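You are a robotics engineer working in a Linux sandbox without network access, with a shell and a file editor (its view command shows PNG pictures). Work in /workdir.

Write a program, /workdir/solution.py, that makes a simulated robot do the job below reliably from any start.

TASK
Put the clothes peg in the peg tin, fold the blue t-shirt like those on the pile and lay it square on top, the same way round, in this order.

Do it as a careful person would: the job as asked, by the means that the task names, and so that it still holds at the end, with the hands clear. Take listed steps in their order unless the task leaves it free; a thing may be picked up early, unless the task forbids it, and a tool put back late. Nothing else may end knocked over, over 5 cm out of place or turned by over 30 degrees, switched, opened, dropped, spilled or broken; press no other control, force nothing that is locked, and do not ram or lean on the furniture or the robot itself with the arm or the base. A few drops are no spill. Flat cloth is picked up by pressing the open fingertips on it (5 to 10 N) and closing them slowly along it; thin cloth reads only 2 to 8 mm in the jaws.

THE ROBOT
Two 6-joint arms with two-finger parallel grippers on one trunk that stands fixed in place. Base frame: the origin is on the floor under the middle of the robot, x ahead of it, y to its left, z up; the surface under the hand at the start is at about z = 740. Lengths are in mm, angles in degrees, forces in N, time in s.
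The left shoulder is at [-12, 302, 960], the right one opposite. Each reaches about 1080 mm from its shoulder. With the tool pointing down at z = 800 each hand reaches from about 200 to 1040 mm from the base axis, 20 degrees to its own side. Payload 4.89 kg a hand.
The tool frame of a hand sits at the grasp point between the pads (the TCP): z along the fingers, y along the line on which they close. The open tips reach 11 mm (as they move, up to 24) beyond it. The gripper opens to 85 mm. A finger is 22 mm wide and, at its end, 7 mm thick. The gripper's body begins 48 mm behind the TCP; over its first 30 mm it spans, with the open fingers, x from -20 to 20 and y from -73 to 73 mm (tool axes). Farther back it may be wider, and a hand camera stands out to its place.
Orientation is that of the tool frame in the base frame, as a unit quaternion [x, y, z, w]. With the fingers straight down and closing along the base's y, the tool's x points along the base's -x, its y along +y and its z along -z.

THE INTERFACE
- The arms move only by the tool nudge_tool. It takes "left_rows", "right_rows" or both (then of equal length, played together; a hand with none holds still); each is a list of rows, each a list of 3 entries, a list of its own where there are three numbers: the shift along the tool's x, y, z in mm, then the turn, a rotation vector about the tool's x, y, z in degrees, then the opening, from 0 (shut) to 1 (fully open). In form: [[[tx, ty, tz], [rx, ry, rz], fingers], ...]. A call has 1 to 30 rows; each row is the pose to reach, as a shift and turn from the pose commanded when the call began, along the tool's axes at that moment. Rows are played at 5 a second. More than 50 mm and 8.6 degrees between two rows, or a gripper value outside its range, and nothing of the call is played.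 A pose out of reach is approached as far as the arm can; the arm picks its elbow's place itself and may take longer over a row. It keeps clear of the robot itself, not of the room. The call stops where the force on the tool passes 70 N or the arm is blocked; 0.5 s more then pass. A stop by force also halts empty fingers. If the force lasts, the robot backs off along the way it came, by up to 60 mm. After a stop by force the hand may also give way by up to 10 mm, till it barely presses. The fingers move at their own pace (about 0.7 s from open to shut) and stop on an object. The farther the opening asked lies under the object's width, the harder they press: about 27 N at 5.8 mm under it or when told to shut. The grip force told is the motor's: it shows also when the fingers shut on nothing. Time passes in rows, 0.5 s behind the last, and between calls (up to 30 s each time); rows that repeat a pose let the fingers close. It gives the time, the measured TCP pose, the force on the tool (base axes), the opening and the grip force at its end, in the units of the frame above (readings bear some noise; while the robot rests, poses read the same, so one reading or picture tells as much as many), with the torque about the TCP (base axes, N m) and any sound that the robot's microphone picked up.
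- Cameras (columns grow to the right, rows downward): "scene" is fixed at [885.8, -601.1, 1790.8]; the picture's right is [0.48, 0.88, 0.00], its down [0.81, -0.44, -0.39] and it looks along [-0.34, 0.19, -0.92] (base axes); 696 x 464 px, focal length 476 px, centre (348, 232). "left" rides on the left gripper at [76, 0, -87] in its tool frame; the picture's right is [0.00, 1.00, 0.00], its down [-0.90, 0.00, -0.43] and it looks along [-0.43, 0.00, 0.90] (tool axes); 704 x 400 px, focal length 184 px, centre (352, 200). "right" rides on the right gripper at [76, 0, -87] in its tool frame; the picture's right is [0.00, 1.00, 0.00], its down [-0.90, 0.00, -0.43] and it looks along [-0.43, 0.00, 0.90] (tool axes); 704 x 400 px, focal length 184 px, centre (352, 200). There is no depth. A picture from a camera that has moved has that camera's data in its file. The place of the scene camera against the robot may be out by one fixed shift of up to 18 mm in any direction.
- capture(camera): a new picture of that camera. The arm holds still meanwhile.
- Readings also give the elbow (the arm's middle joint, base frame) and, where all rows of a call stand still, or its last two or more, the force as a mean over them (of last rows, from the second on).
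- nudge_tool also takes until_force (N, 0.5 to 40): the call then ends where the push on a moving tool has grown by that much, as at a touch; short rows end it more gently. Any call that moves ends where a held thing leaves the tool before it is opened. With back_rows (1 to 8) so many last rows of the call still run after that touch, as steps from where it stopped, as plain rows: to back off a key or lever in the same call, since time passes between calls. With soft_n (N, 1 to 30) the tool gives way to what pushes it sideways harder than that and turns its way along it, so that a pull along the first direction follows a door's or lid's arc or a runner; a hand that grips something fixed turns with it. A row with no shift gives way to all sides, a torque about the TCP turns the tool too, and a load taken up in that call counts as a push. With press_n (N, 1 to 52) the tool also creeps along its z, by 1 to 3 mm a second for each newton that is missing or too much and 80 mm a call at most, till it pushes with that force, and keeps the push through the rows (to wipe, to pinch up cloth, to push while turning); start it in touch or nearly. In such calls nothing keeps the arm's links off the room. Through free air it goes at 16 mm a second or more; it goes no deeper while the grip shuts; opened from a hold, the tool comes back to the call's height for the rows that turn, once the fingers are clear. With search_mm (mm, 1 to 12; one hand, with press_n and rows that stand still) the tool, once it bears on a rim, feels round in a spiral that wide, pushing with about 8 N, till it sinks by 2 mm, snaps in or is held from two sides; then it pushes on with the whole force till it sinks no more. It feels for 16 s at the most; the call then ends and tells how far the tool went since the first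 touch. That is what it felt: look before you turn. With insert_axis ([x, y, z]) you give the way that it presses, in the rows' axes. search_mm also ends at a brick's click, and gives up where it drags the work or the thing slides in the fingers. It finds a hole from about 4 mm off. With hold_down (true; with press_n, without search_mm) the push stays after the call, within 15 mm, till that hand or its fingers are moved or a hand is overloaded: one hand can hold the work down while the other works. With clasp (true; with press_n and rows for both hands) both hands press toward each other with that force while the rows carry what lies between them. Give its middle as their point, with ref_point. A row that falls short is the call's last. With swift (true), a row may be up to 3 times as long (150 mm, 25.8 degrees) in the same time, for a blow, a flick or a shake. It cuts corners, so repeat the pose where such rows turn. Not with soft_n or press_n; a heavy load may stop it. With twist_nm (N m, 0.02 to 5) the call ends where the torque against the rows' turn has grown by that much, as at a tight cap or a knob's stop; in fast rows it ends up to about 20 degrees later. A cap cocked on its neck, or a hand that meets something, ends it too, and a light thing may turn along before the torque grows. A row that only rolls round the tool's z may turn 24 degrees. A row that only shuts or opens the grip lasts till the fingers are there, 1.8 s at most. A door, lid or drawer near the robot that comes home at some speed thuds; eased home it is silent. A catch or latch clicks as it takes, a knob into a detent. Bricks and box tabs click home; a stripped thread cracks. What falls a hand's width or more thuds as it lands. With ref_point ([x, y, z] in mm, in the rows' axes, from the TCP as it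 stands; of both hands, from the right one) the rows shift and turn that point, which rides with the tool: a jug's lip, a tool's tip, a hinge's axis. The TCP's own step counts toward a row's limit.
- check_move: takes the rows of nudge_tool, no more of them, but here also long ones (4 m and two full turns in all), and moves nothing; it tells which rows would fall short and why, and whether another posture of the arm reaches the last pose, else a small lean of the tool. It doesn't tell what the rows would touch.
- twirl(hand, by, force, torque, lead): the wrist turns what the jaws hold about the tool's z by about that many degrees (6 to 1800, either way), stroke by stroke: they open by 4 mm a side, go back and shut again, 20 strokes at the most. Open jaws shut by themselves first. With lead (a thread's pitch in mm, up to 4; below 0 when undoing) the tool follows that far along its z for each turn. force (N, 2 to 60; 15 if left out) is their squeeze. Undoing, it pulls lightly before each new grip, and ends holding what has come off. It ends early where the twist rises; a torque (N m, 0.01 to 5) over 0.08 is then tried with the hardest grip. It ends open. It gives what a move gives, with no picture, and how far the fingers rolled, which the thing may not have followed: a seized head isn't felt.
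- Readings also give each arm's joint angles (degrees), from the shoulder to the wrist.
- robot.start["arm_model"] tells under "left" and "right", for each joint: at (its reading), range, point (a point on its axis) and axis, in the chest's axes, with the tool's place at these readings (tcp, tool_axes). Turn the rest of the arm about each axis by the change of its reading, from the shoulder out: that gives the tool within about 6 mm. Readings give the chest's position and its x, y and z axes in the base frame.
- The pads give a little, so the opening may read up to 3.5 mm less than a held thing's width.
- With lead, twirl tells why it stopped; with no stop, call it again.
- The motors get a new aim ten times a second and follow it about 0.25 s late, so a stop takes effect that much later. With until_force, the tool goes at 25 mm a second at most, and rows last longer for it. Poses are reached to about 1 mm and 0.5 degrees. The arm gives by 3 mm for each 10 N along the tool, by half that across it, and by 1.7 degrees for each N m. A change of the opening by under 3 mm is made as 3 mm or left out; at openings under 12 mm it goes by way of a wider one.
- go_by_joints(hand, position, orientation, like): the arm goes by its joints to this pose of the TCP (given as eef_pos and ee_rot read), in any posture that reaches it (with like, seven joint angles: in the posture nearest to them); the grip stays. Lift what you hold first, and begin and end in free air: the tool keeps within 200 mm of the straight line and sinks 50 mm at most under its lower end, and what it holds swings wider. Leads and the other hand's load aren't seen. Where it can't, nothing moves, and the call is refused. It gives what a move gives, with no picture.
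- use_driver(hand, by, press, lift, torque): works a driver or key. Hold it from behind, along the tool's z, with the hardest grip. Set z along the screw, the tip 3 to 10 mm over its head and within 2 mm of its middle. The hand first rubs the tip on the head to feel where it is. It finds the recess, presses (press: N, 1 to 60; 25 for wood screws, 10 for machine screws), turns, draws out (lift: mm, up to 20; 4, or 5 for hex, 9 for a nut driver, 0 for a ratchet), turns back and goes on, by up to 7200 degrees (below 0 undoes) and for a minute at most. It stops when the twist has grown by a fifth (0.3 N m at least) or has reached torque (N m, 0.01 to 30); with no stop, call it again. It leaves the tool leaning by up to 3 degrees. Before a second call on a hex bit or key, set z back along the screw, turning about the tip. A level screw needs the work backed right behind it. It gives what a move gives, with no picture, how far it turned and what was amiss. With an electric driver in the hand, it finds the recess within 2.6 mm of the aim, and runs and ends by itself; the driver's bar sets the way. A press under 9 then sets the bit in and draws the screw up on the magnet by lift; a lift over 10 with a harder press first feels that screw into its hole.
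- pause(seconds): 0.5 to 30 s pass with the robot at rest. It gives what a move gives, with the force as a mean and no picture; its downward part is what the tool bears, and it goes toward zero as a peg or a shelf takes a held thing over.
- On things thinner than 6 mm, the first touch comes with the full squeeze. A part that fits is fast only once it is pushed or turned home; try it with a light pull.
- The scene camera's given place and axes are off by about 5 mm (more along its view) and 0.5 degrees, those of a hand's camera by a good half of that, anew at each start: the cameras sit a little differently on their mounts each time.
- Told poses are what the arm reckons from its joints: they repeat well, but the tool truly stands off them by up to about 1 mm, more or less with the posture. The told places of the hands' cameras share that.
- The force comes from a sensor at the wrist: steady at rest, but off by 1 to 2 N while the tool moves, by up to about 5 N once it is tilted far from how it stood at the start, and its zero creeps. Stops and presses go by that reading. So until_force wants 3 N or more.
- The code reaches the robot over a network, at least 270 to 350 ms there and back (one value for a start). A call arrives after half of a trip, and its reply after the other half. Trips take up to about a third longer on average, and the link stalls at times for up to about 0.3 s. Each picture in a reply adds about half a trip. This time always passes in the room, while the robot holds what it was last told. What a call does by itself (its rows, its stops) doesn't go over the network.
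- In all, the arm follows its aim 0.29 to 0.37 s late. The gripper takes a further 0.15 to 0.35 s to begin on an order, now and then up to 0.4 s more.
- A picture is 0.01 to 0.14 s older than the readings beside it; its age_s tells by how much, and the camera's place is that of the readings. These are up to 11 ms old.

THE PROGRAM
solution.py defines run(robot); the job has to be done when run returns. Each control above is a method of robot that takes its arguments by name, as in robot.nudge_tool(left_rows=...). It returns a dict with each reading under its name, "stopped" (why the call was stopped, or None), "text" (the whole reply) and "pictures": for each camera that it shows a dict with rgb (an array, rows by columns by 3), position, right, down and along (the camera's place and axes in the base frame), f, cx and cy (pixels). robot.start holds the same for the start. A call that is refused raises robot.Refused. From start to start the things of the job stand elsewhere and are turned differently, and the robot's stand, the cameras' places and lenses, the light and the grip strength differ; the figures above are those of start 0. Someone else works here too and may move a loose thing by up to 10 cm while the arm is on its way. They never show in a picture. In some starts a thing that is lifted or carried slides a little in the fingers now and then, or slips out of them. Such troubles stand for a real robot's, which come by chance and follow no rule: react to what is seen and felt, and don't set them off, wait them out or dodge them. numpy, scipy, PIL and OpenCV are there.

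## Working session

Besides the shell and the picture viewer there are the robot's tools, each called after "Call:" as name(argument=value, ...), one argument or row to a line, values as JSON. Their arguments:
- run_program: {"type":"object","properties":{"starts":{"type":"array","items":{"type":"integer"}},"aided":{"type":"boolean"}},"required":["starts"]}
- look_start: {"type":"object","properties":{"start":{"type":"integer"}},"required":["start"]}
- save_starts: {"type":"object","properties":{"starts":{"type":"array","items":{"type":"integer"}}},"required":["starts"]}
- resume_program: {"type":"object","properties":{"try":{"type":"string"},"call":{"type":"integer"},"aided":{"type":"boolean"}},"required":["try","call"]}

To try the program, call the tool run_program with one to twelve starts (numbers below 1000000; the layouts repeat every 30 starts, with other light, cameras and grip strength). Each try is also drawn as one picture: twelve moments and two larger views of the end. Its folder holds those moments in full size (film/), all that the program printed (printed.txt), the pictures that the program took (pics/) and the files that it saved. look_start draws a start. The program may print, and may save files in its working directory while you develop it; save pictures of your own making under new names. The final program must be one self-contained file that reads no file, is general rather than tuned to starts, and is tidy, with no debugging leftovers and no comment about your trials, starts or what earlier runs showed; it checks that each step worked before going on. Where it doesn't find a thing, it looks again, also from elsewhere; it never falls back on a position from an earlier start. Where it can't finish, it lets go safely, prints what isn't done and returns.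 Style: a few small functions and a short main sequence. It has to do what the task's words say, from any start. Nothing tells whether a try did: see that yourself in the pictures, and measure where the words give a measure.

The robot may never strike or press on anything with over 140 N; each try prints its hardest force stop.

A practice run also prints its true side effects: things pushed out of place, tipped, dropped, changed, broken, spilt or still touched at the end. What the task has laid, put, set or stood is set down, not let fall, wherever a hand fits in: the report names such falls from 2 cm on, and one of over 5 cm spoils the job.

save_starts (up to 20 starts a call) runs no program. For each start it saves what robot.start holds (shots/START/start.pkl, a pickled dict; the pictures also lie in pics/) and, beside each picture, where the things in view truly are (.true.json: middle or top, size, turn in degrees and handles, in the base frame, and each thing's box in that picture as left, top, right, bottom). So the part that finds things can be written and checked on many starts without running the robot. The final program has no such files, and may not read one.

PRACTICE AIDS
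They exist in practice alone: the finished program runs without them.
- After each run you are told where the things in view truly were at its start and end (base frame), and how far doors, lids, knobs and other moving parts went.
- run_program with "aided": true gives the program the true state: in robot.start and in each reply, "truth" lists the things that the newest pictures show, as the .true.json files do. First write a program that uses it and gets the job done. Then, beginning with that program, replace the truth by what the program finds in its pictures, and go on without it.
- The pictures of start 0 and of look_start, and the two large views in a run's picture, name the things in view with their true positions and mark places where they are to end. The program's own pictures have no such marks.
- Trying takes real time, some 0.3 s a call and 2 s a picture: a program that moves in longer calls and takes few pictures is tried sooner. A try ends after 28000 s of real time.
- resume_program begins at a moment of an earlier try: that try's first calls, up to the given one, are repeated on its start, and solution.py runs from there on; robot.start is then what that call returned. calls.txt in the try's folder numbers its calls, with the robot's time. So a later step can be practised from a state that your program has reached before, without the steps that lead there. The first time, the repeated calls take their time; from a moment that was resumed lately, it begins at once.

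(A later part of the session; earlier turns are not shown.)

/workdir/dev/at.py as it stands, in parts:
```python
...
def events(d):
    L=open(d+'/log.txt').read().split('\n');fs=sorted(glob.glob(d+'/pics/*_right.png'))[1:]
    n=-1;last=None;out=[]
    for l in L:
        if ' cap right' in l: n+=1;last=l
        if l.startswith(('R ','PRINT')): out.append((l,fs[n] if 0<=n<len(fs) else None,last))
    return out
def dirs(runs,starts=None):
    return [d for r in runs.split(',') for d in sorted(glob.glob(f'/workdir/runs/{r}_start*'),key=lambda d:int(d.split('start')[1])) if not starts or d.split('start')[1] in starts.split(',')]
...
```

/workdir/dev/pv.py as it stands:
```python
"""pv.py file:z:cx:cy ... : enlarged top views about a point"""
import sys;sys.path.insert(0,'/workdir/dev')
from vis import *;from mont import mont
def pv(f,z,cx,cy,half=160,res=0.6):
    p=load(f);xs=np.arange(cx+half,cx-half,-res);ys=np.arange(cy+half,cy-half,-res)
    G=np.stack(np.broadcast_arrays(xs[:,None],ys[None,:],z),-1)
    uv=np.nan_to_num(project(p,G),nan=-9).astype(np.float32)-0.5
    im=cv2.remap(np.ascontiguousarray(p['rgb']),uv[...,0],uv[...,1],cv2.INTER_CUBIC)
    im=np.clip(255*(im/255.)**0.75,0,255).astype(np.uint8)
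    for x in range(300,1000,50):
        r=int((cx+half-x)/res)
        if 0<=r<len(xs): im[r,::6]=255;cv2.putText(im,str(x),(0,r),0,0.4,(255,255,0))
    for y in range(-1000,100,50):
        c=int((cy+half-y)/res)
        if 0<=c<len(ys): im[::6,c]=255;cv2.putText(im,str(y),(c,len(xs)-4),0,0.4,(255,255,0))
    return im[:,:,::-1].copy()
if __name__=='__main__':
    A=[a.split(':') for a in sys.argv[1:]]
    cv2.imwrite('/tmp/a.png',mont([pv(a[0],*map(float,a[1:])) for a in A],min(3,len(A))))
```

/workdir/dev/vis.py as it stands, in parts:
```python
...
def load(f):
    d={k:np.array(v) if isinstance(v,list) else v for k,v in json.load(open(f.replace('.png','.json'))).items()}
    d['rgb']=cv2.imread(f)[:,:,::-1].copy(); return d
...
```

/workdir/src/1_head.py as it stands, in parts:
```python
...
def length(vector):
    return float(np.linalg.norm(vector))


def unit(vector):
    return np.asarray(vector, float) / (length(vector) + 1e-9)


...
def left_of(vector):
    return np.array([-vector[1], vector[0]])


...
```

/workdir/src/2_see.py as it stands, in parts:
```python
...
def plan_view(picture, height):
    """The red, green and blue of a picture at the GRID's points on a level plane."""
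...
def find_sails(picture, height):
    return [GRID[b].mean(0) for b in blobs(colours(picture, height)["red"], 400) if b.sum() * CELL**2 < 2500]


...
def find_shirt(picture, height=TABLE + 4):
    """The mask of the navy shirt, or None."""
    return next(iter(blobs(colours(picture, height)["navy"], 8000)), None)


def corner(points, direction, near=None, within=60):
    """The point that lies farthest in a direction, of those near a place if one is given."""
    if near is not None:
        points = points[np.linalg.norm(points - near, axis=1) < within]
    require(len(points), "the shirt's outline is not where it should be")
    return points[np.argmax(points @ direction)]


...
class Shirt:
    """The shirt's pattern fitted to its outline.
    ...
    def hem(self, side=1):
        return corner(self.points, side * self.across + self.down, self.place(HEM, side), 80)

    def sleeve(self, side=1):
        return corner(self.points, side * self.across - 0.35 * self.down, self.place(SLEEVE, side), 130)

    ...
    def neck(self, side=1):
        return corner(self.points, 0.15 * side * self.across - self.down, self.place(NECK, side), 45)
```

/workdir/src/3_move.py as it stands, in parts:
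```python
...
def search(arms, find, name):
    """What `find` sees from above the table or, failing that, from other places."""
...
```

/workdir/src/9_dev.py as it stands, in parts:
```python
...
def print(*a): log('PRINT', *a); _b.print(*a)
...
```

View /tmp/a.png

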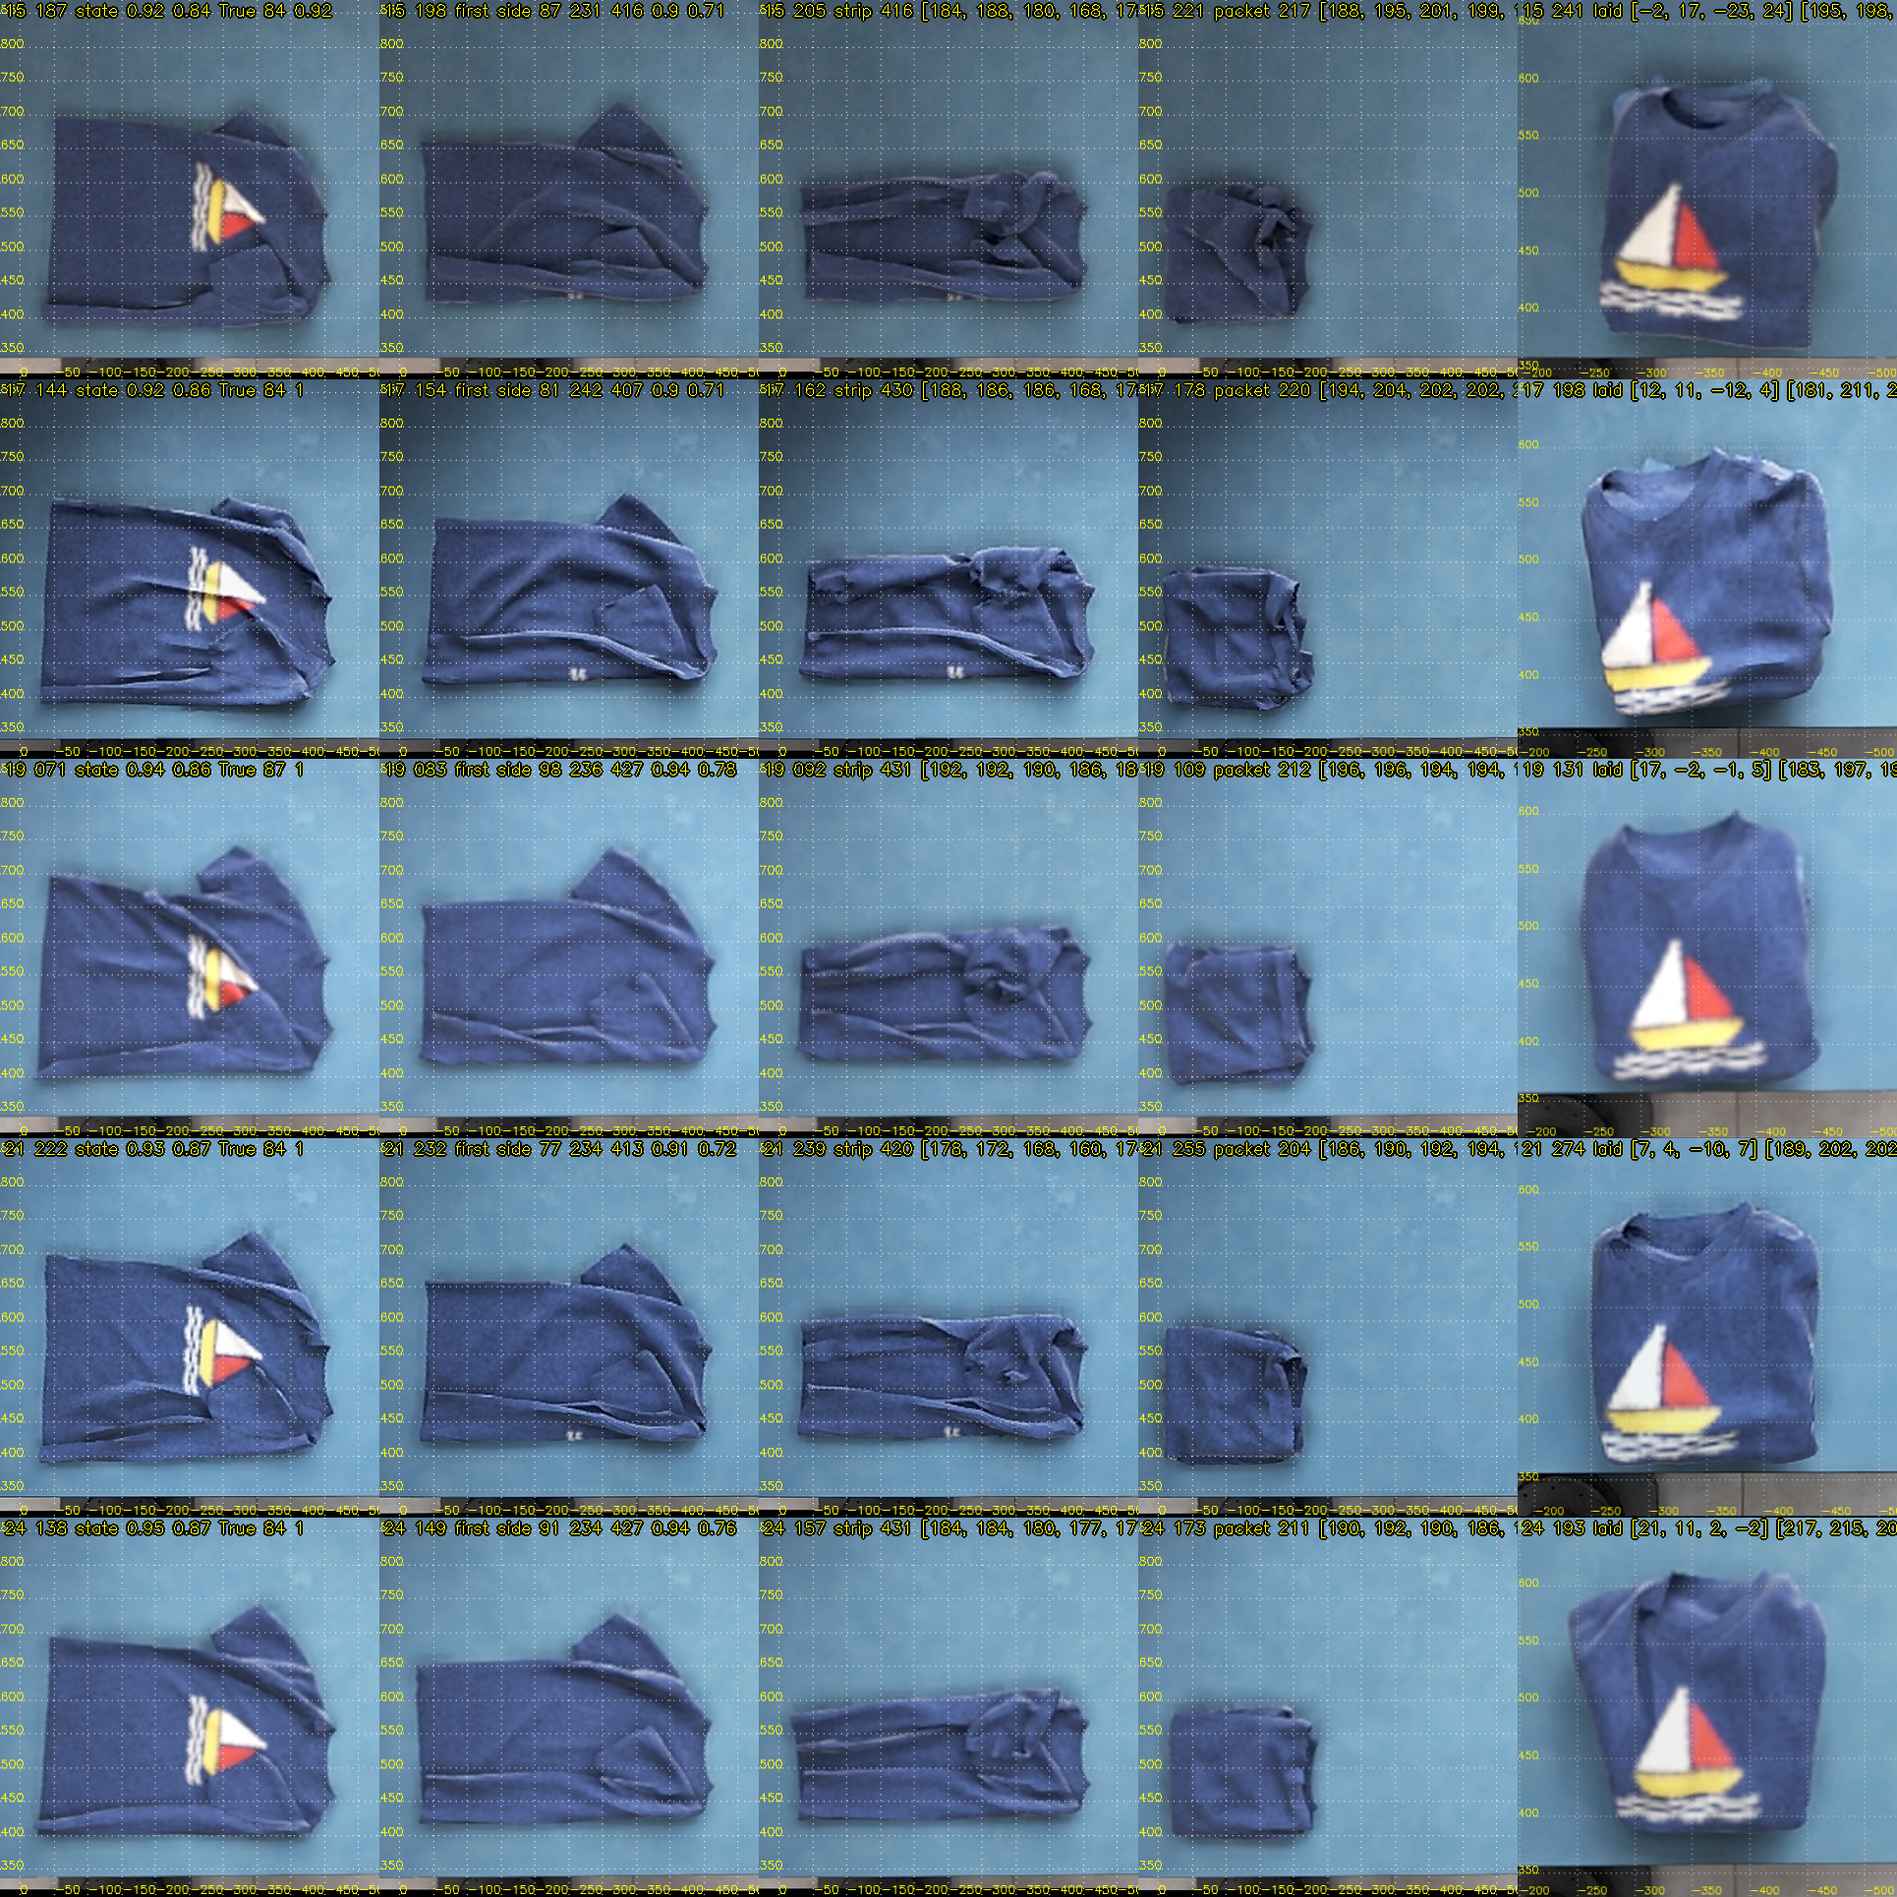

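```bash
cd /workdir; python3 dev/at.py 026 state,first,strip,packet,laid 8,9,16,20,23 laid; for s in 8 9 12 15 16 17 19 20 21 22 23 24; do echo "== $s" $(grep -E "^R (state|hold|first)|shake_out" runs/026_start$s/log.txt | awk '/R state/{printf "[%s %s %s %d] ", $3,$4,substr($5,1,1),$6} /R hold/{printf "h%d/%d ", $3,$4} /R first/{printf "FOLD "} /let_go<spread/{}' | cut -c1-520); done
```

```text
== 8 [0.36 0.21 F -99] [0.85 0.76 F 3] h1/0 [0.85 0.85 T -90] h1/0 [0.89 0.73 F -84] h1/0 [0.87 0.8 T -84] FOLD [0.93 0.84 F -96] h1/0 [0.94 0.93 T -87] FOLD
== 9 [0.36 0.21 F -99] [0.9 0.75 F 3] h1/0 [0.8 0.72 F -84] h1/0 [0.81 0.63 F 3] [0.92 0.76 F -3] h1/0 [0.83 0.7 F -84] h1/0 [0.84 0.65 F 6] [0.91 0.76 F -3] h1/0 [0.83 0.71 F -84] h1/0 [0.84 0.65 F 6] [0.92 0.76 F -6] h1/0 [0.84 0.67 F -84] h1/0 [0.83 0.7 F -84] [0.76 0.46 F 177] [0.76 0.47 F -177] [0.93 0.8 F 3] h1/0 [0.88 0.78 F -84] h1/0 [0.87 0.79 T -78] h1/0 [0.89 0.74 F -78] h1/0 [0.9 0.83 T -84] FOLD
== 12 [0.39 0.19 F -84] [0.88 0.59 F 129] h1/0 [0.94 0.85 T 90] FOLD [0.77 0.55 F 96] h1/0 [0.92 0.74 T 90] h1/0 [0.96 0.89 F 87] h1/0 [0.95 0.9 T 84] FOLD [0.9 0.72 F 84] h1/0 [0.9 0.84 T 84] FOLD [0.88 0.68 F 84] h1/0 [0.88 0.79 T 81] h1/0 [0.89 0.85 F 84] h1/0 [0.87 0.79 T 87] h1/0 [0.87 0.81 F 87] [0.64 0.34 F -108] [0.64 0.35 F -111] [0.65 0.35 F -102] [0.75 0.46 F -174] [0.77 0.47 F -48] h1/0
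== 15 [0.35 0.21 F -93] [0.85 0.63 F 141] h1/0 [0.88 0.72 T 105] h1/0 [0.94 0.87 F 87] h1/0 [0.94 0.85 T 87] FOLD [0.78 0.53 F 90] h1/0 [0.92 0.71 T 78] h1/0 [0.92 0.82 F 84] h1/0 [0.92 0.84 T 84] FOLD
== 16 [0.25 0.19 F -93] [0.86 0.58 T 132] h1/0 [0.94 0.88 F 87] h1/0 [0.95 0.86 T 87] FOLD [0.79 0.56 F -84] h1/0 [0.92 0.72 T 93] h1/0 [0.95 0.88 F 90] h1/0 [0.92 0.88 T 84] FOLD [0.37 0.3 F -126] [0.6 0.42 F 117] h1/0 [0.9 0.89 F -120] h1/0 [0.95 0.92 T -87] FOLD
== 17 [0.25 0.19 F 165] [0.88 0.61 T 132] h1/0 [0.94 0.89 F 90] h1/0 [0.95 0.87 T 87] FOLD [0.78 0.55 F -84] h1/0 [0.91 0.71 T 96] h1/0 [0.94 0.86 F 84] h1/0 [0.92 0.86 T 84] FOLD
== 19 [0.25 0.19 F -93] [0.87 0.62 T 132] h1/0 [0.94 0.88 F 90] h1/0 [0.94 0.86 T 87] FOLD
== 20 [0.26 0.2 F 165] [0.9 0.65 T 138] h1/0 [0.87 0.79 F 99] h1/0 [0.95 0.89 T 84] FOLD [0.79 0.54 F -84] h1/0 [0.92 0.74 T 87] h1/0 [0.95 0.88 F 84] h1/0 [0.93 0.87 T 84] FOLD [0.92 0.71 F 87] h1/0 [0.4 0.44 F 93] [0.8 0.53 F -138] h1/0 [0.87 0.79 T -111] h1/0 [0.91 0.78 F -96] h1/0 [0.93 0.84 T -84] FOLD
== 21 [0.25 0.19 F 165] [0.89 0.64 F 132] h1/0 [0.95 0.91 F 90] h1/0 [0.96 0.89 T 87] FOLD [0.78 0.55 F 90] h1/0 [0.92 0.74 T 84] h1/0 [0.9 0.86 F 84] h1/0 [0.9 0.83 T 81] FOLD [0.87 0.67 F 87] h1/0 [0.89 0.85 T 87] FOLD [0.31 0.31 F 126] [0.9 0.7 T 135] h1/0 [0.95 0.89 F 84] h1/0 [0.93 0.87 T 84] FOLD
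== 22 [0.18 0.18 F -93] [0.42 0.22 F -135] [0.81 0.45 F 15] h1/16 [0.82 0.7 F 81] h1/0 [0.85 0.71 F 75] [0.89 0.6 F 135] h1/0 [0.89 0.78 T 93] h1/0 [0.95 0.86 F 87] h1/0 [0.95 0.86 T 84] FOLD [0.78 0.53 F -84] h1/0 [0.92 0.71 T 93] h1/0 [0.93 0.83 F 81] h1/0 [0.92 0.84 T 81] [0.87 0.62 F 78] h1/0 [0.9 0.8 T 81] h1/0 [0.92 0.84 F 90] h1/0 [0.9 0.76 T 81] h1/0 [0.89 0.74 F 75] [0.85 0.47 F -126] h1/0
== 23 [0.22 0.19 F -93] [0.78 0.48 F -48] h1/0 [0.86 0.63 F -129] h1/0 [0.92 0.8 T -90] h1/0 [0.95 0.89 F -87] h1/0 [0.95 0.87 T -87] FOLD
== 24 [0.38 0.21 F -108] [0.88 0.6 F 135] h1/0 [0.92 0.86 T 90] FOLD [0.78 0.54 F -84] h1/0 [0.92 0.78 T 93] h1/0 [0.96 0.88 F 87] h1/0 [0.95 0.87 T 84] FOLD
```

View /tmp/a.png

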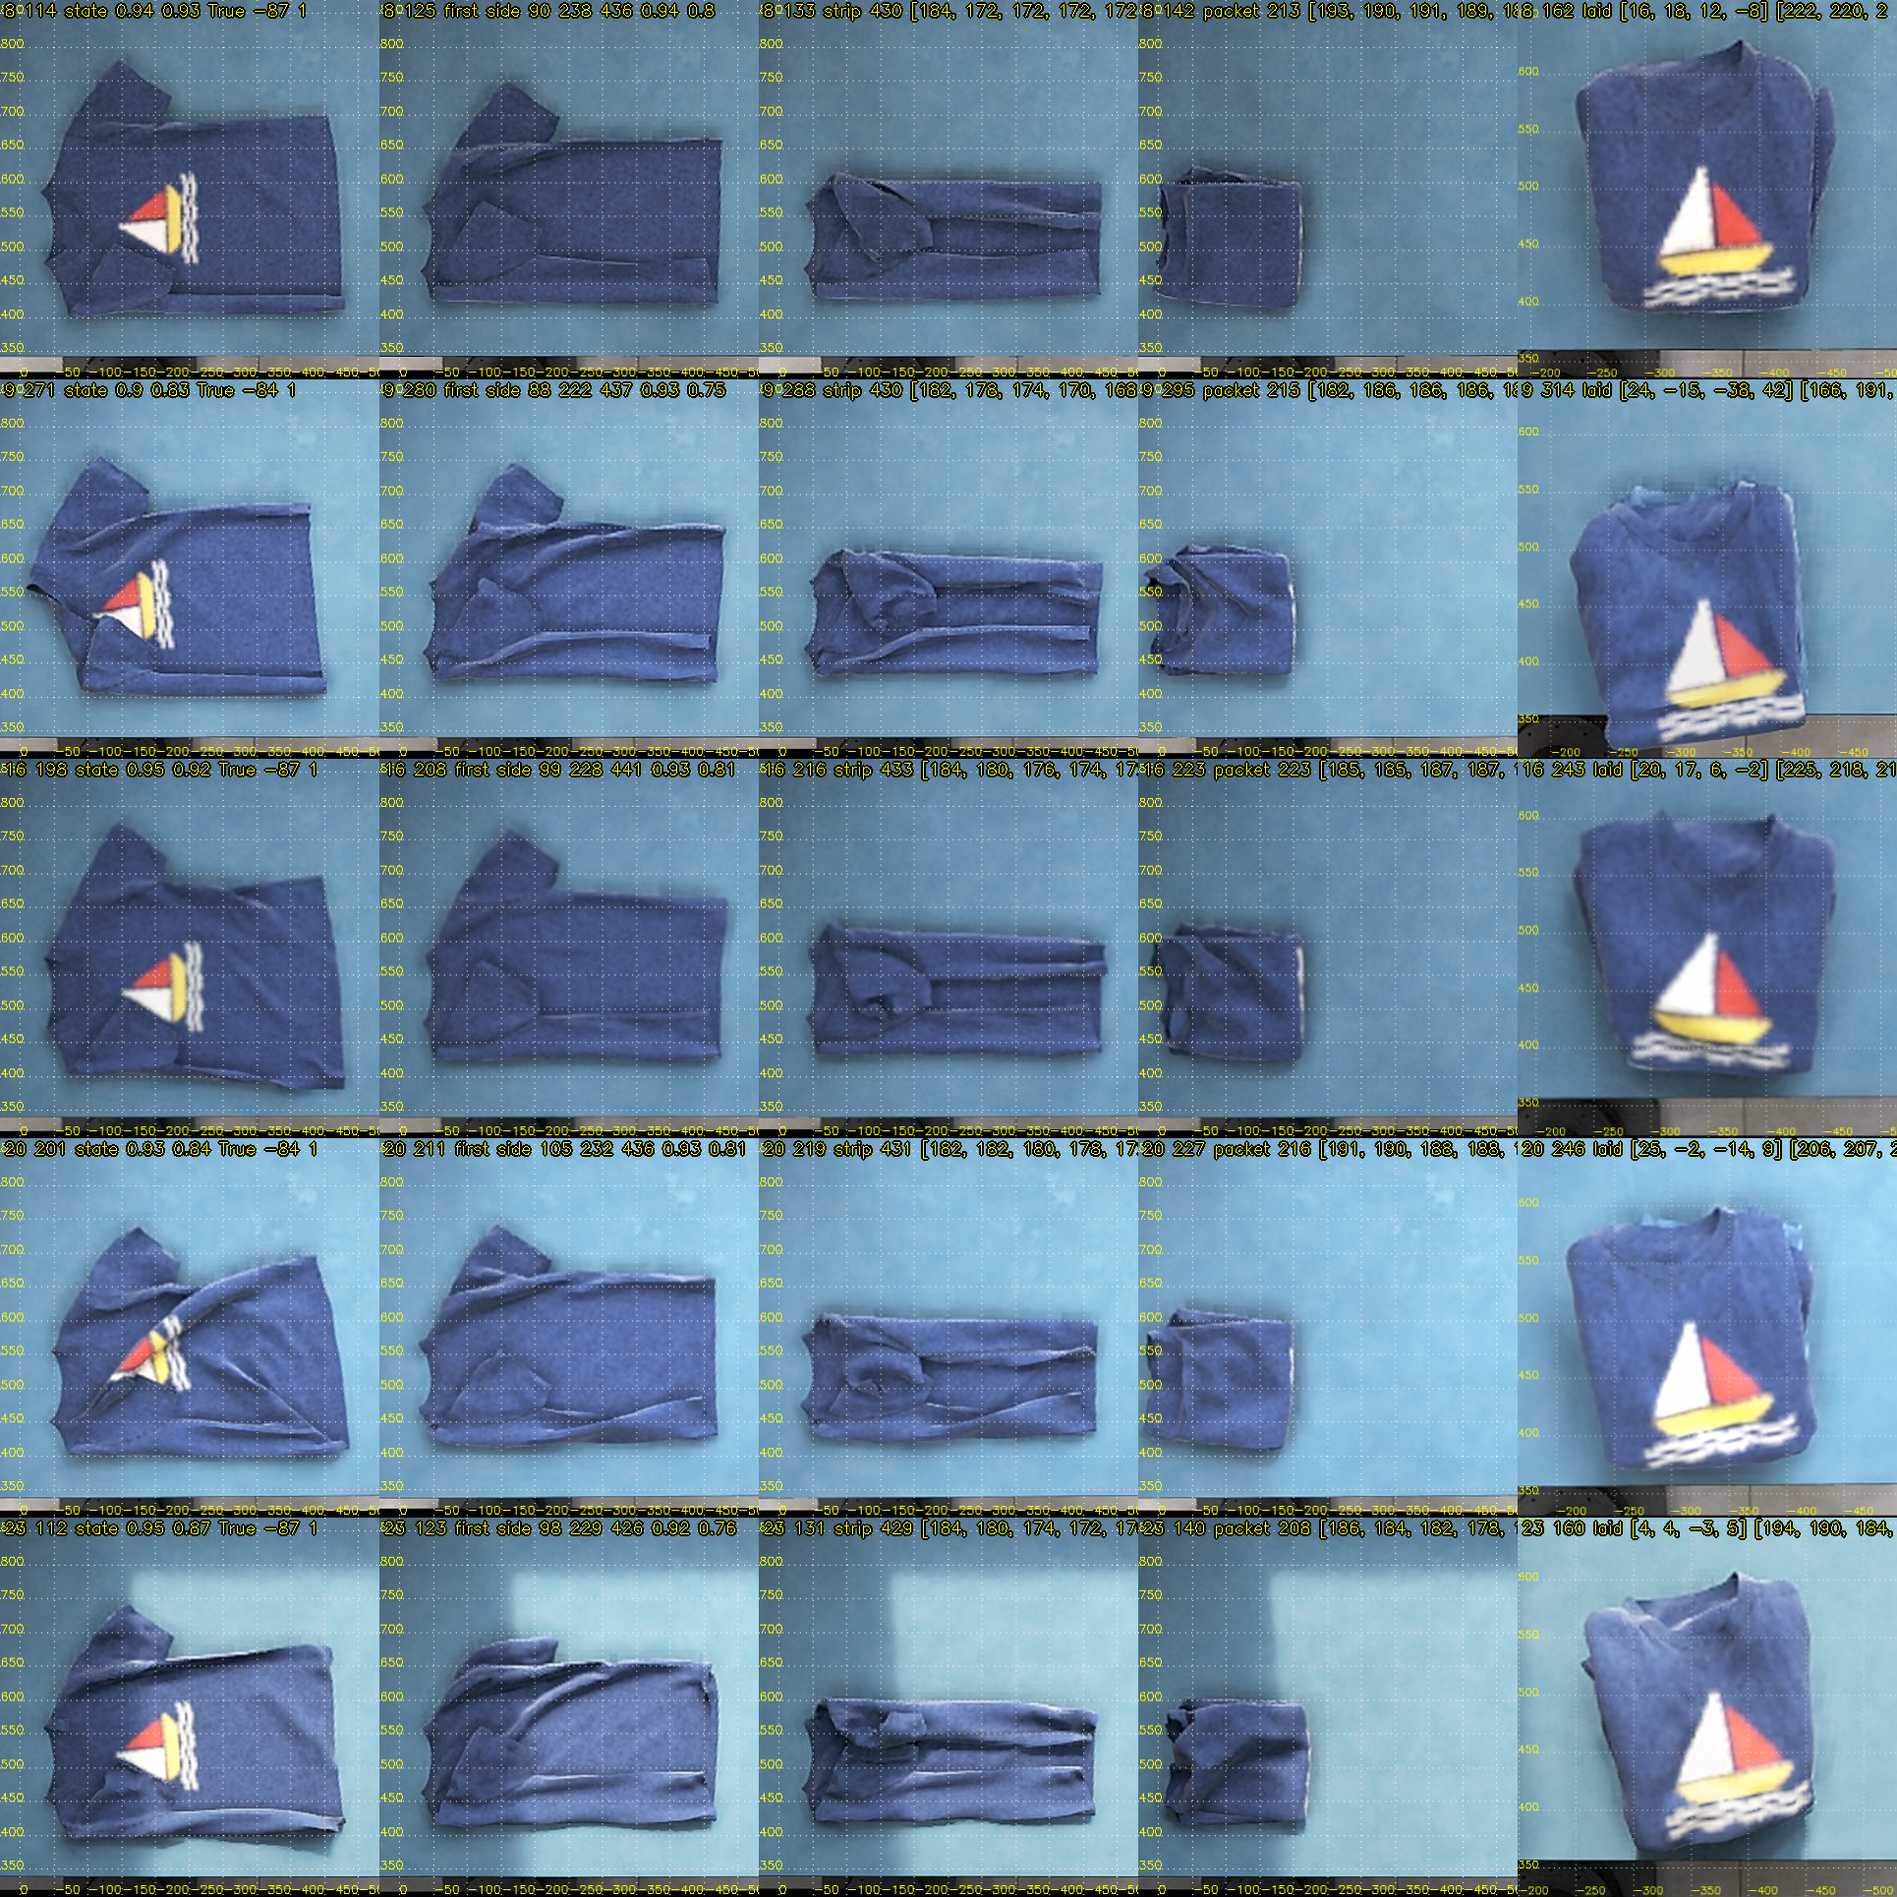

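```bash
cd /workdir; cat > dev/t_roll.py <<'E'
import sys;sys.path.insert(0,'/workdir/dev')
from at import *
exec(''.join(open(f).read() for f in sorted(glob.glob('/workdir/src/[1-2]_*.py'))))
for d in dirs(sys.argv[1]):
    ev=events(d)
    for i,e in enumerate(ev):
        if e[0].startswith('R first'):
            st=[x for x in ev[:i] if x[0].startswith('R state')][-1]
            p=load(st[1]);s=Shirt(find_shirt(p))
            T=eval(re.search(r'\[\[.*?\]\]',st[2]).group());neck=np.array(eval(re.search(r'\]\] (\[.*?\])',st[2]).group(1)))[:2]
            H=sorted([np.array(t[:2]) for t in T[:2]],key=lambda t:-t[0])
            sail=find_sails(p,744)[0];n1,n2=s.neck(1),s.neck(-1);hem=s.hem()
            mid=(n1+n2)/2;hm=hem-151*s.across;ax=unit(hm-mid)
            off=(sail-mid)@left_of(ax)
            sh=corner(s.points, s.across - 0.3 * s.down, s.neck(), 55)
            red,green,blue=plan_view(load(e[1]),746);m=find_shirt(load(e[1]))
            print(d[-7:],st[0][8:30],'| hem err',(H[0]-hem).round(),'sail off',round(off),'necks',round(length(n1-n2)),'neck err',(neck-mid).round(),'sh',round((sh-mid)@s.across),round((sh-mid)@s.down),'slv',round((s.sleeve()-mid)@s.across),'|',e[0][13:])
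E
python3 dev/t_roll.py 026
```

```text
_start8 0.87 0.8 True -84.0 0. | hem err [-4.  1.] sail off -115 necks 134 neck err [  1. -51.] sh 122 -8 slv 210 | 121.0 232.0 440.0 0.93 0.84
_start8 0.94 0.93 True -87.0 1 | hem err [-10.  -2.] sail off 23 necks 108 neck err [-3. -6.] sh 101 26 slv 236 | 90.0 238.0 436.0 0.94 0.8Traceback (most recent call last):
  File "/workdir/dev/t_roll.py", line 12, in <module>
    sail=find_sails(p,744)[0];n1,n2=s.neck(1),s.neck(-1);hem=s.hem()
                                              ~~~~~~^^^^
  File "<string>", line 253, in neck
  File "<string>", line 183, in corner
  File "<string>", line 49, in require
Setback: the shirt's outline is not where it should be
```

```bash
cd /workdir; sed -i 's/n1,n2=s.neck(1),s.neck(-1);hem/n1=s.neck(1);n2=n1-108*s.across;hem/' dev/t_roll.py; python3 dev/t_roll.py 026 2>&1 | cut -c1-170; python3 dev/seq.py 026 9 1 13
```

```text
_start8 0.87 0.8 True -84.0 0. | hem err [-4.  1.] sail off -101 necks 108 neck err [-11. -56.] sh 109 -4 slv 198 | 121.0 232.0 440.0 0.93 0.84
_start8 0.94 0.93 True -87.0 1 | hem err [-10.  -2.] sail off 23 necks 108 neck err [-3. -4.] sh 101 24 slv 236 | 90.0 238.0 436.0 0.94 0.8
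_start9 0.9 0.83 True -84.0 1. | hem err [ -9. -10.] sail off 29 necks 108 neck err [ 24. -53.] sh 104 21 slv 230 | 88.0 222.0 437.0 0.93 0.75
start12 0.94 0.85 True 90.0 1. | hem err [-1.  1.] sail off -1 necks 108 neck err [ 2. 10.] sh 102 24 slv 230 | 87.0 234.0 436.0 0.94 0.78
start12 0.95 0.9 True 84.0 1.0 | hem err [-28.   6.] sail off -8 necks 108 neck err [-0.  3.] sh 101 27 slv 214 | 73.0 242.0 422.0 0.9 0.72
start12 0.9 0.84 True 84.0 1.0 | hem err [-40.   5.] sail off -29 necks 108 neck err [-1. -3.] sh 102 25 slv 169 | 71.0 234.0 414.0 0.88 0.68
start15 0.94 0.85 True 87.0 1. | hem err [-5.  0.] sail off 39 necks 108 neck err [-1.  3.] sh 103 21 slv 232 | 84.0 228.0 429.0 0.94 0.76
start15 0.92 0.84 True 84.0 0. | hem err [-39.   7.] sail off 17 necks 108 neck err [ -5. -10.] sh 102 21 slv 192 | 87.0 231.0 416.0 0.9 0.71
start16 0.95 0.86 True 87.0 1. | hem err [-6.  5.] sail off 56 necks 108 neck err [-5.  4.] sh 101 24 slv 222 | 88.0 234.0 424.0 0.94 0.77
start16 0.92 0.88 True 84.0 1. | hem err [-35.   0.] sail off -10 necks 108 neck err [-12.  -2.] sh 102 25 slv 184 | 106.0 235.0 421.0 0.9 0.73
start16 0.95 0.92 True -87.0 1 | hem err [-4. -3.] sail off 15 necks 108 neck err [-4.  2.] sh 103 25 slv 239 | 99.0 228.0 441.0 0.93 0.81
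start17 0.95 0.87 True 87.0 1. | hem err [-13.   4.] sail off 36 necks 108 neck err [1. 4.] sh 103 25 slv 222 | 91.0 232.0 427.0 0.93 0.77
start17 0.92 0.86 True 84.0 1. | hem err [-40.   7.] sail off -8 necks 108 neck err [-3. -3.] sh 99 27 slv 171 | 81.0 242.0 407.0 0.9 0.71
start19 0.94 0.86 True 87.0 1. | hem err [-17.   2.] sail off 62 necks 108 neck err [-7. -4.] sh 101 28 slv 207 | 98.0 236.0 427.0 0.94 0.78
start20 0.95 0.89 True 84.0 1. | hem err [-4.  1.] sail off 27 necks 108 neck err [-3.  6.] sh 101 27 slv 233 | 93.0 232.0 439.0 0.92 0.79
start20 0.93 0.87 True 84.0 1. | hem err [-36.  -1.] sail off -21 necks 108 neck err [-3. -4.] sh 102 25 slv 191 | 77.0 233.0 419.0 0.92 0.71
start20 0.93 0.84 True -84.0 1 | hem err [-26. -15.] sail off 31 necks 108 neck err [-3. -3.] sh 102 23 slv 217 | 105.0 232.0 436.0 0.93 0.81
start21 0.96 0.89 True 87.0 1. | hem err [-8.  0.] sail off 5 necks 108 neck err [-3.  3.] sh 101 24 slv 228 | 86.0 236.0 430.0 0.94 0.77
start21 0.9 0.83 True 81.0 0.9 | hem err [-51.   6.] sail off -12 necks 108 neck err [  1. -12.] sh 101 24 slv 194 | 68.0 238.0 404.0 0.87 0.67
start21 0.89 0.85 True 87.0 0. | hem err [-63.   7.] sail off -45 necks 108 neck err [-30.  -7.] sh 94 36 slv 141 | 98.0 246.0 404.0 0.86 0.69
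start21 0.93 0.87 True 84.0 1. | hem err [-34.   6.] sail off -11 necks 108 neck err [-3. -6.] sh 101 27 slv 208 | 77.0 234.0 413.0 0.91 0.72
start22 0.95 0.86 True 84.0 1. | hem err [-21.   6.] sail off -3 necks 108 neck err [-4. -3.] sh 102 23 slv 225 | 83.0 236.0 419.0 0.93 0.74
start23 0.95 0.87 True -87.0 1 | hem err [-15.  -4.] sail off 29 necks 108 neck err [-3. -1.] sh 103 25 slv 224 | 98.0 229.0 426.0 0.92 0.76
start24 0.92 0.86 True 90.0 1. | hem err [ 6. -6.] sail off -7 necks 108 neck err [ 1. -6.] sh 104 18 slv 246 | 86.0 229.0 435.0 0.93 0.78
start24 0.95 0.87 True 84.0 1. | hem err [-12.  -7.] sail off 0 necks 108 neck err [-4. -8.] sh 102 25 slv 220 | 91.0 234.0 427.0 0.94 0.76
```

View /tmp/a.png

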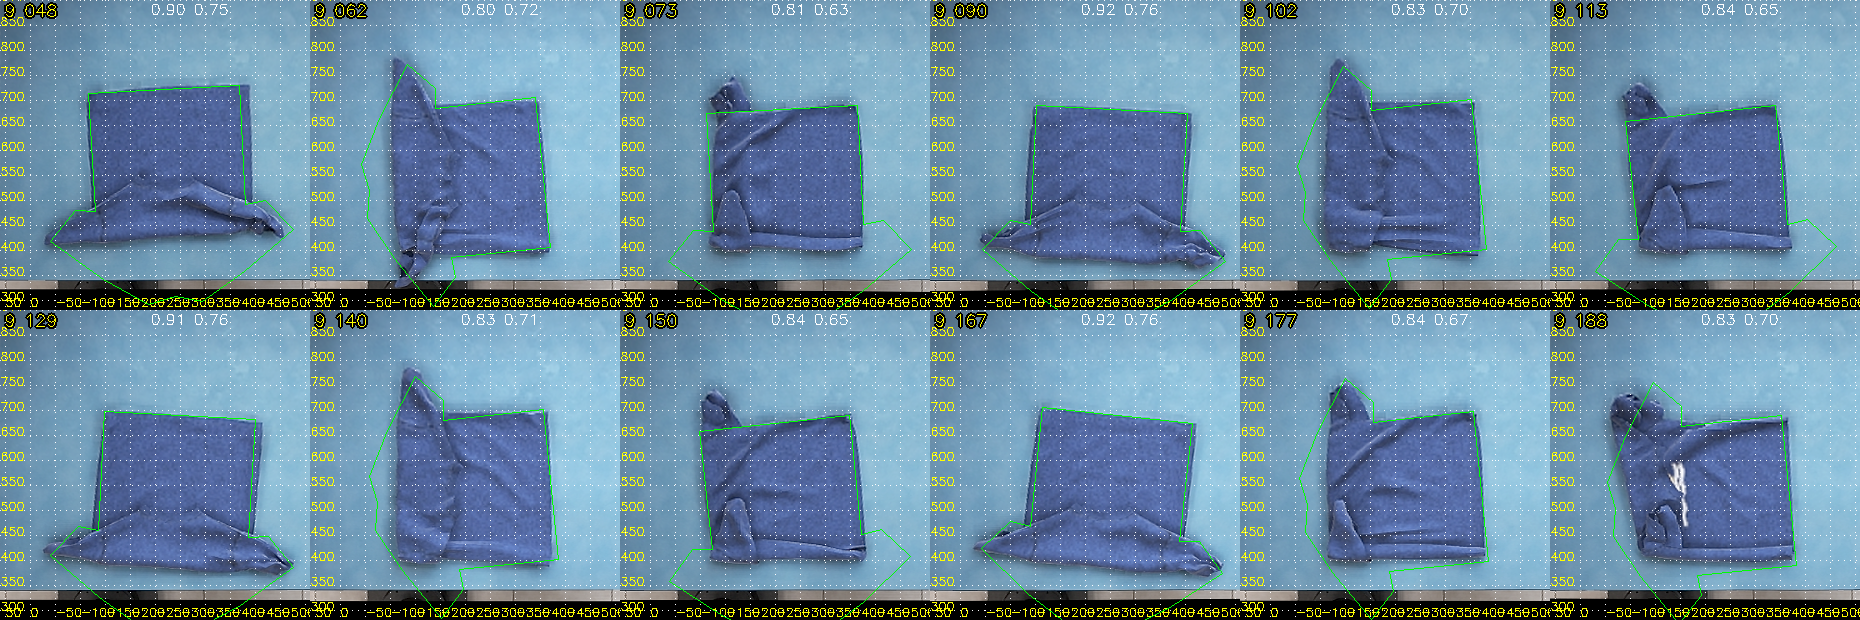

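```bash
cd /workdir; for s in 9 16 20 15 19; do echo "== $s"; awk '/slide_to<fetch/{f=1} f' runs/026_start$s/log.txt | grep -E "slide_to|lay_on|cap right|R back" | sed -E 's/\[[0-9]+ t=[0-9]+\] //; s/\[\[.*//' | cut -c1-175 | grep -v "cap right *$" | head -14; done
```

```text
== 9
#251 slide_to<fetch r [485, -807, 762, 91, 0, 15] F[0, -2, 2] g85.1/0 gap675/262 
#252 slide_to<fetch r [484, -468, 763, 91, 0, 15] F[-1, 1, 0] g85.1/0 gap510/262 
#253 slide_to<fetch r [484, -468, 960, 90, 0, 15] F[0, 0, 0] g85.1/0 gap479/262 
#255 cap right (484, -339, -88) (488, -335, -88) 
#258 carry<lay_on_pile l [616, -264, 1048, 92, 1, -20] F[0, 1, -1] g6.8/30 r [621, -400, 1049, 92, -1, 13] F[0, 0, 0] g6.5/20 gap47/175 
#259 carry<lay_on_pile l [395, -270, 824, 92, 1, -20] F[3, 0, 6] g7.2/31 r [399, -407, 820, 92, 0, 13] F[1, 0, 2] g6.5/20 gap48/167 
#260 let_go<lay_on_pile l [396, -270, 825, 92, 1, -20] F[-1, 1, 0] g17.3/0 r [400, -407, 820, 92, 0, 13] F[0, -1, 1] g17.3/0 gap49/168 
#261 let_go<lay_on_pile l [356, -271, 991, 92, 1, -20] F[0, 1, -2] g16.7/0 r [358, -409, 989, 92, 0, 13] F[-1, 0, 0] g17.3/0 gap48/304 
#264 cap right (458, -336, -84) (462, -329, -84) 
#281 cap right (458, -336, -84) (462, -329, -84) 
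#282 slide_to<put_back r [441, -347, 765, -80, 3, -15] F[-2, 5, 10] g86.5/2 gap591/319 
#283 slide_to<put_back r [446, -393, 765, -80, 4, -15] F[-2, 0, 4] g85.7/0 gap605/358 stopped in row 6 (right hand): the force on the tool passed its limit at 70 N (the readin
#288 cap right (477, -499, -75) (479, -489, -73) 
#289 slide_to<put_back r [444, -545, 764, -71, 5, -14] F[0, 4, 8] g86.5/1 gap664/500 
== 16
#186 slide_to<fetch r [490, -832, 762, 90, 0, 15] F[1, -2, 2] g85.3/0 gap684/263 
#187 slide_to<fetch r [489, -467, 764, 90, 0, 15] F[2, 0, 0] g85.3/0 gap510/263 
#188 slide_to<fetch r [488, -478, 960, 90, 0, 15] F[2, 0, 0] g85.3/0 gap489/262 
#190 cap right (487, -349, -89) (492, -348, -89) 
#193 carry<lay_on_pile l [620, -272, 1048, 92, 3, -16] F[0, 0, -1] g2.9/6 r [624, -416, 1049, 91, -1, 20] F[2, -1, 0] g4.9/22 gap58/192 
#194 carry<lay_on_pile l [398, -280, 820, 92, 0, -16] F[0, -1, 1] g2.9/6 r [403, -425, 820, 92, -1, 20] F[3, 0, 3] g4.9/22 gap59/176 
#195 let_go<lay_on_pile l [398, -280, 820, 92, 0, -16] F[0, 0, 0] g16.8/0 r [403, -425, 819, 92, -1, 20] F[2, -1, 1] g16.8/0 gap58/177 
#196 let_go<lay_on_pile l [358, -280, 989, 92, 0, -16] F[0, 0, -1] g16.8/0 r [362, -426, 989, 92, -1, 20] F[3, -1, 0] g16.8/0 gap59/316 
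#199 cap right (487, -349, -89) (492, -348, -89) 
#213 cap right (487, -349, -89) (492, -348, -89) 
#214 slide_to<put_back r [510, -327, 762, -97, -2, -15] F[-1, 3, 5] g85.5/0 gap588/264 
#215 slide_to<put_back r [511, -674, 763, -96, -1, -15] F[-1, 0, 0] g85.3/0 gap712/572 
#216 slide_to<put_back r [510, -674, 960, -97, -2, -15] F[-1, 1, -1] g85.3/0 gap630/591 
#218 cap right (407, -778, -135) (406, -776, -135) 
== 20
#190 slide_to<fetch r [505, -825, 763, 92, -1, 15] F[-1, -2, 3] g85.1/1 gap680/262 
#191 slide_to<fetch r [505, -454, 762, 92, -1, 15] F[0, 0, 0] g84.7/0 gap500/262 
#192 slide_to<fetch r [504, -463, 960, 92, 0, 15] F[-1, 0, 0] g84.7/0 gap477/262 
#194 cap right (496, -335, -87) (500, -330, -87) 
#197 carry<lay_on_pile l [626, -250, 1048, 94, 1, -19] F[0, 0, 0] g5.1/26 r [637, -397, 1049, 95, -2, 25] F[0, 0, 0] g6.5/9 gap72/169 
#198 carry<lay_on_pile l [404, -264, 822, 94, 1, -19] F[1, 0, 2] g5.1/27 r [414, -411, 820, 94, -1, 25] F[0, 0, 2] g6.5/9 gap73/162 
#199 let_go<lay_on_pile l [404, -264, 821, 94, 1, -19] F[0, 0, 0] g17.3/0 r [414, -411, 819, 94, -2, 25] F[0, 0, 1] g17.3/0 gap73/162 
#200 let_go<lay_on_pile l [364, -267, 991, 94, 1, -19] F[0, 0, 0] g17.3/0 r [373, -413, 990, 94, -2, 25] F[0, 0, 1] g17.3/0 gap71/304 
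#203 cap right (495, -335, -87) (499, -330, -87) 
#217 cap right (495, -335, -87) (499, -330, -87) 
#218 slide_to<put_back r [471, -330, 762, -79, 3, -15] F[0, 3, 4] g85.1/0 gap586/292 
#219 slide_to<put_back r [480, -673, 762, -78, 3, -15] F[0, 0, 0] g85.1/0 gap712/578 
#220 slide_to<put_back r [480, -672, 960, -78, 3, -15] F[0, 1, 0] g85.1/0 gap618/589 
#222 cap right (530, -802, -79) (533, -787, -77) 
== 15
#184 slide_to<fetch r [496, -780, 762, 87, 1, 15] F[0, 0, 1] g85.3/1 gap665/262 
#185 slide_to<fetch r [492, -490, 920, 87, 1, 15] F[0, 1, 0] g84.7/0 gap499/262 
#186 slide_to<fetch r [493, -489, 960, 87, 1, 15] F[-1, 0, 0] g84.7/0 gap499/262 
#188 cap right (507, -363, -92) (510, -363, -92) 
#191 carry<lay_on_pile l [641, -288, 1047, -90, 0, -28] F[1, 2, 0] g4.9/45 r [642, -438, 1047, -90, 0, 8] F[0, 1, 0] g6.7/25 gap57/145 
#192 carry<lay_on_pile l [420, -283, 820, -91, 0, -28] F[3, 0, 2] g4.9/44 r [419, -434, 821, -91, 0, 8] F[1, 2, 2] g6.7/25 gap59/128 
#193 let_go<lay_on_pile l [420, -283, 820, -91, 0, -28] F[1, 1, 1] g16.8/0 r [419, -434, 820, -91, 0, 8] F[-1, 1, 0] g16.8/0 gap59/128 
#194 let_go<lay_on_pile l [380, -282, 989, -91, 0, -28] F[1, 1, 0] g16.8/0 r [379, -434, 989, -91, 0, 8] F[0, 1, 0] g16.8/0 gap58/268 
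#197 cap right (505, -363, -92) (508, -363, -92) 
#214 cap right (505, -363, -92) (508, -363, -92) 
#215 slide_to<put_back r [521, -298, 763, -97, -2, -15] F[0, 4, 4] g85.3/0 gap579/234 
#216 slide_to<put_back r [522, -639, 762, -97, -2, -15] F[0, 0, 0] g85.3/0 gap698/544 
#217 slide_to<put_back r [522, -637, 960, -96, -1, -15] F[0, 1, 0] g85.3/0 gap625/582 
#219 cap right (497, -766, -99) (499, -775, -100) 
== 19
#88 slide_to<fetch r [489, -837, 762, 90, 0, 14] F[0, -2, 3] g85.1/0 gap685/262 
#89 slide_to<fetch r [488, -491, 763, 90, 0, 15] F[0, 0, 0] g85.1/0 gap527/262 
#90 slide_to<fetch r [488, -492, 960, 90, 0, 15] F[0, 0, -1] g85.1/0 gap501/262 
#92 cap right (483, -363, -88) (488, -360, -88) 
#95 carry<lay_on_pile l [620, -275, 1045, -88, 1, -28] F[2, 1, 1] g5.9/22 r [625, -434, 1048, -87, 0, 8] F[0, 1, -1] g4.0/42 gap66/150 
#96 carry<lay_on_pile l [395, -283, 821, -87, 1, -28] F[3, 1, 3] g6.4/22 r [401, -441, 821, -87, -1, 8] F[1, 0, 0] g4.0/42 gap64/147 
#97 let_go<lay_on_pile l [395, -283, 821, -87, 1, -28] F[3, 1, 1] g17.2/0 r [401, -441, 821, -87, -1, 8] F[1, 0, 0] g17.2/0 gap65/146 
#98 let_go<lay_on_pile l [355, -285, 991, -87, 1, -28] F[2, 1, 0] g17.2/0 r [360, -443, 990, -87, -1, 8] F[0, 0, 0] g17.2/0 gap64/282 
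#101 cap right (479, -363, -88) (484, -360, -88) 
#237 cap right (479, -363, -88) (484, -360, -88) 
#238 slide_to<put_back r [483, -333, 762, -87, 1, -15] F[-1, 3, 6] g85.6/2 gap561/282 
#239 slide_to<put_back r [488, -677, 761, -87, 1, -15] F[0, 0, 0] g85.1/0 gap690/579 
#240 slide_to<put_back r [490, -676, 960, -87, 1, -15] F[0, 0, 1] g85.1/0 gap600/594 
#242 cap right (487, -810, -90) (491, -808, -91) 
```

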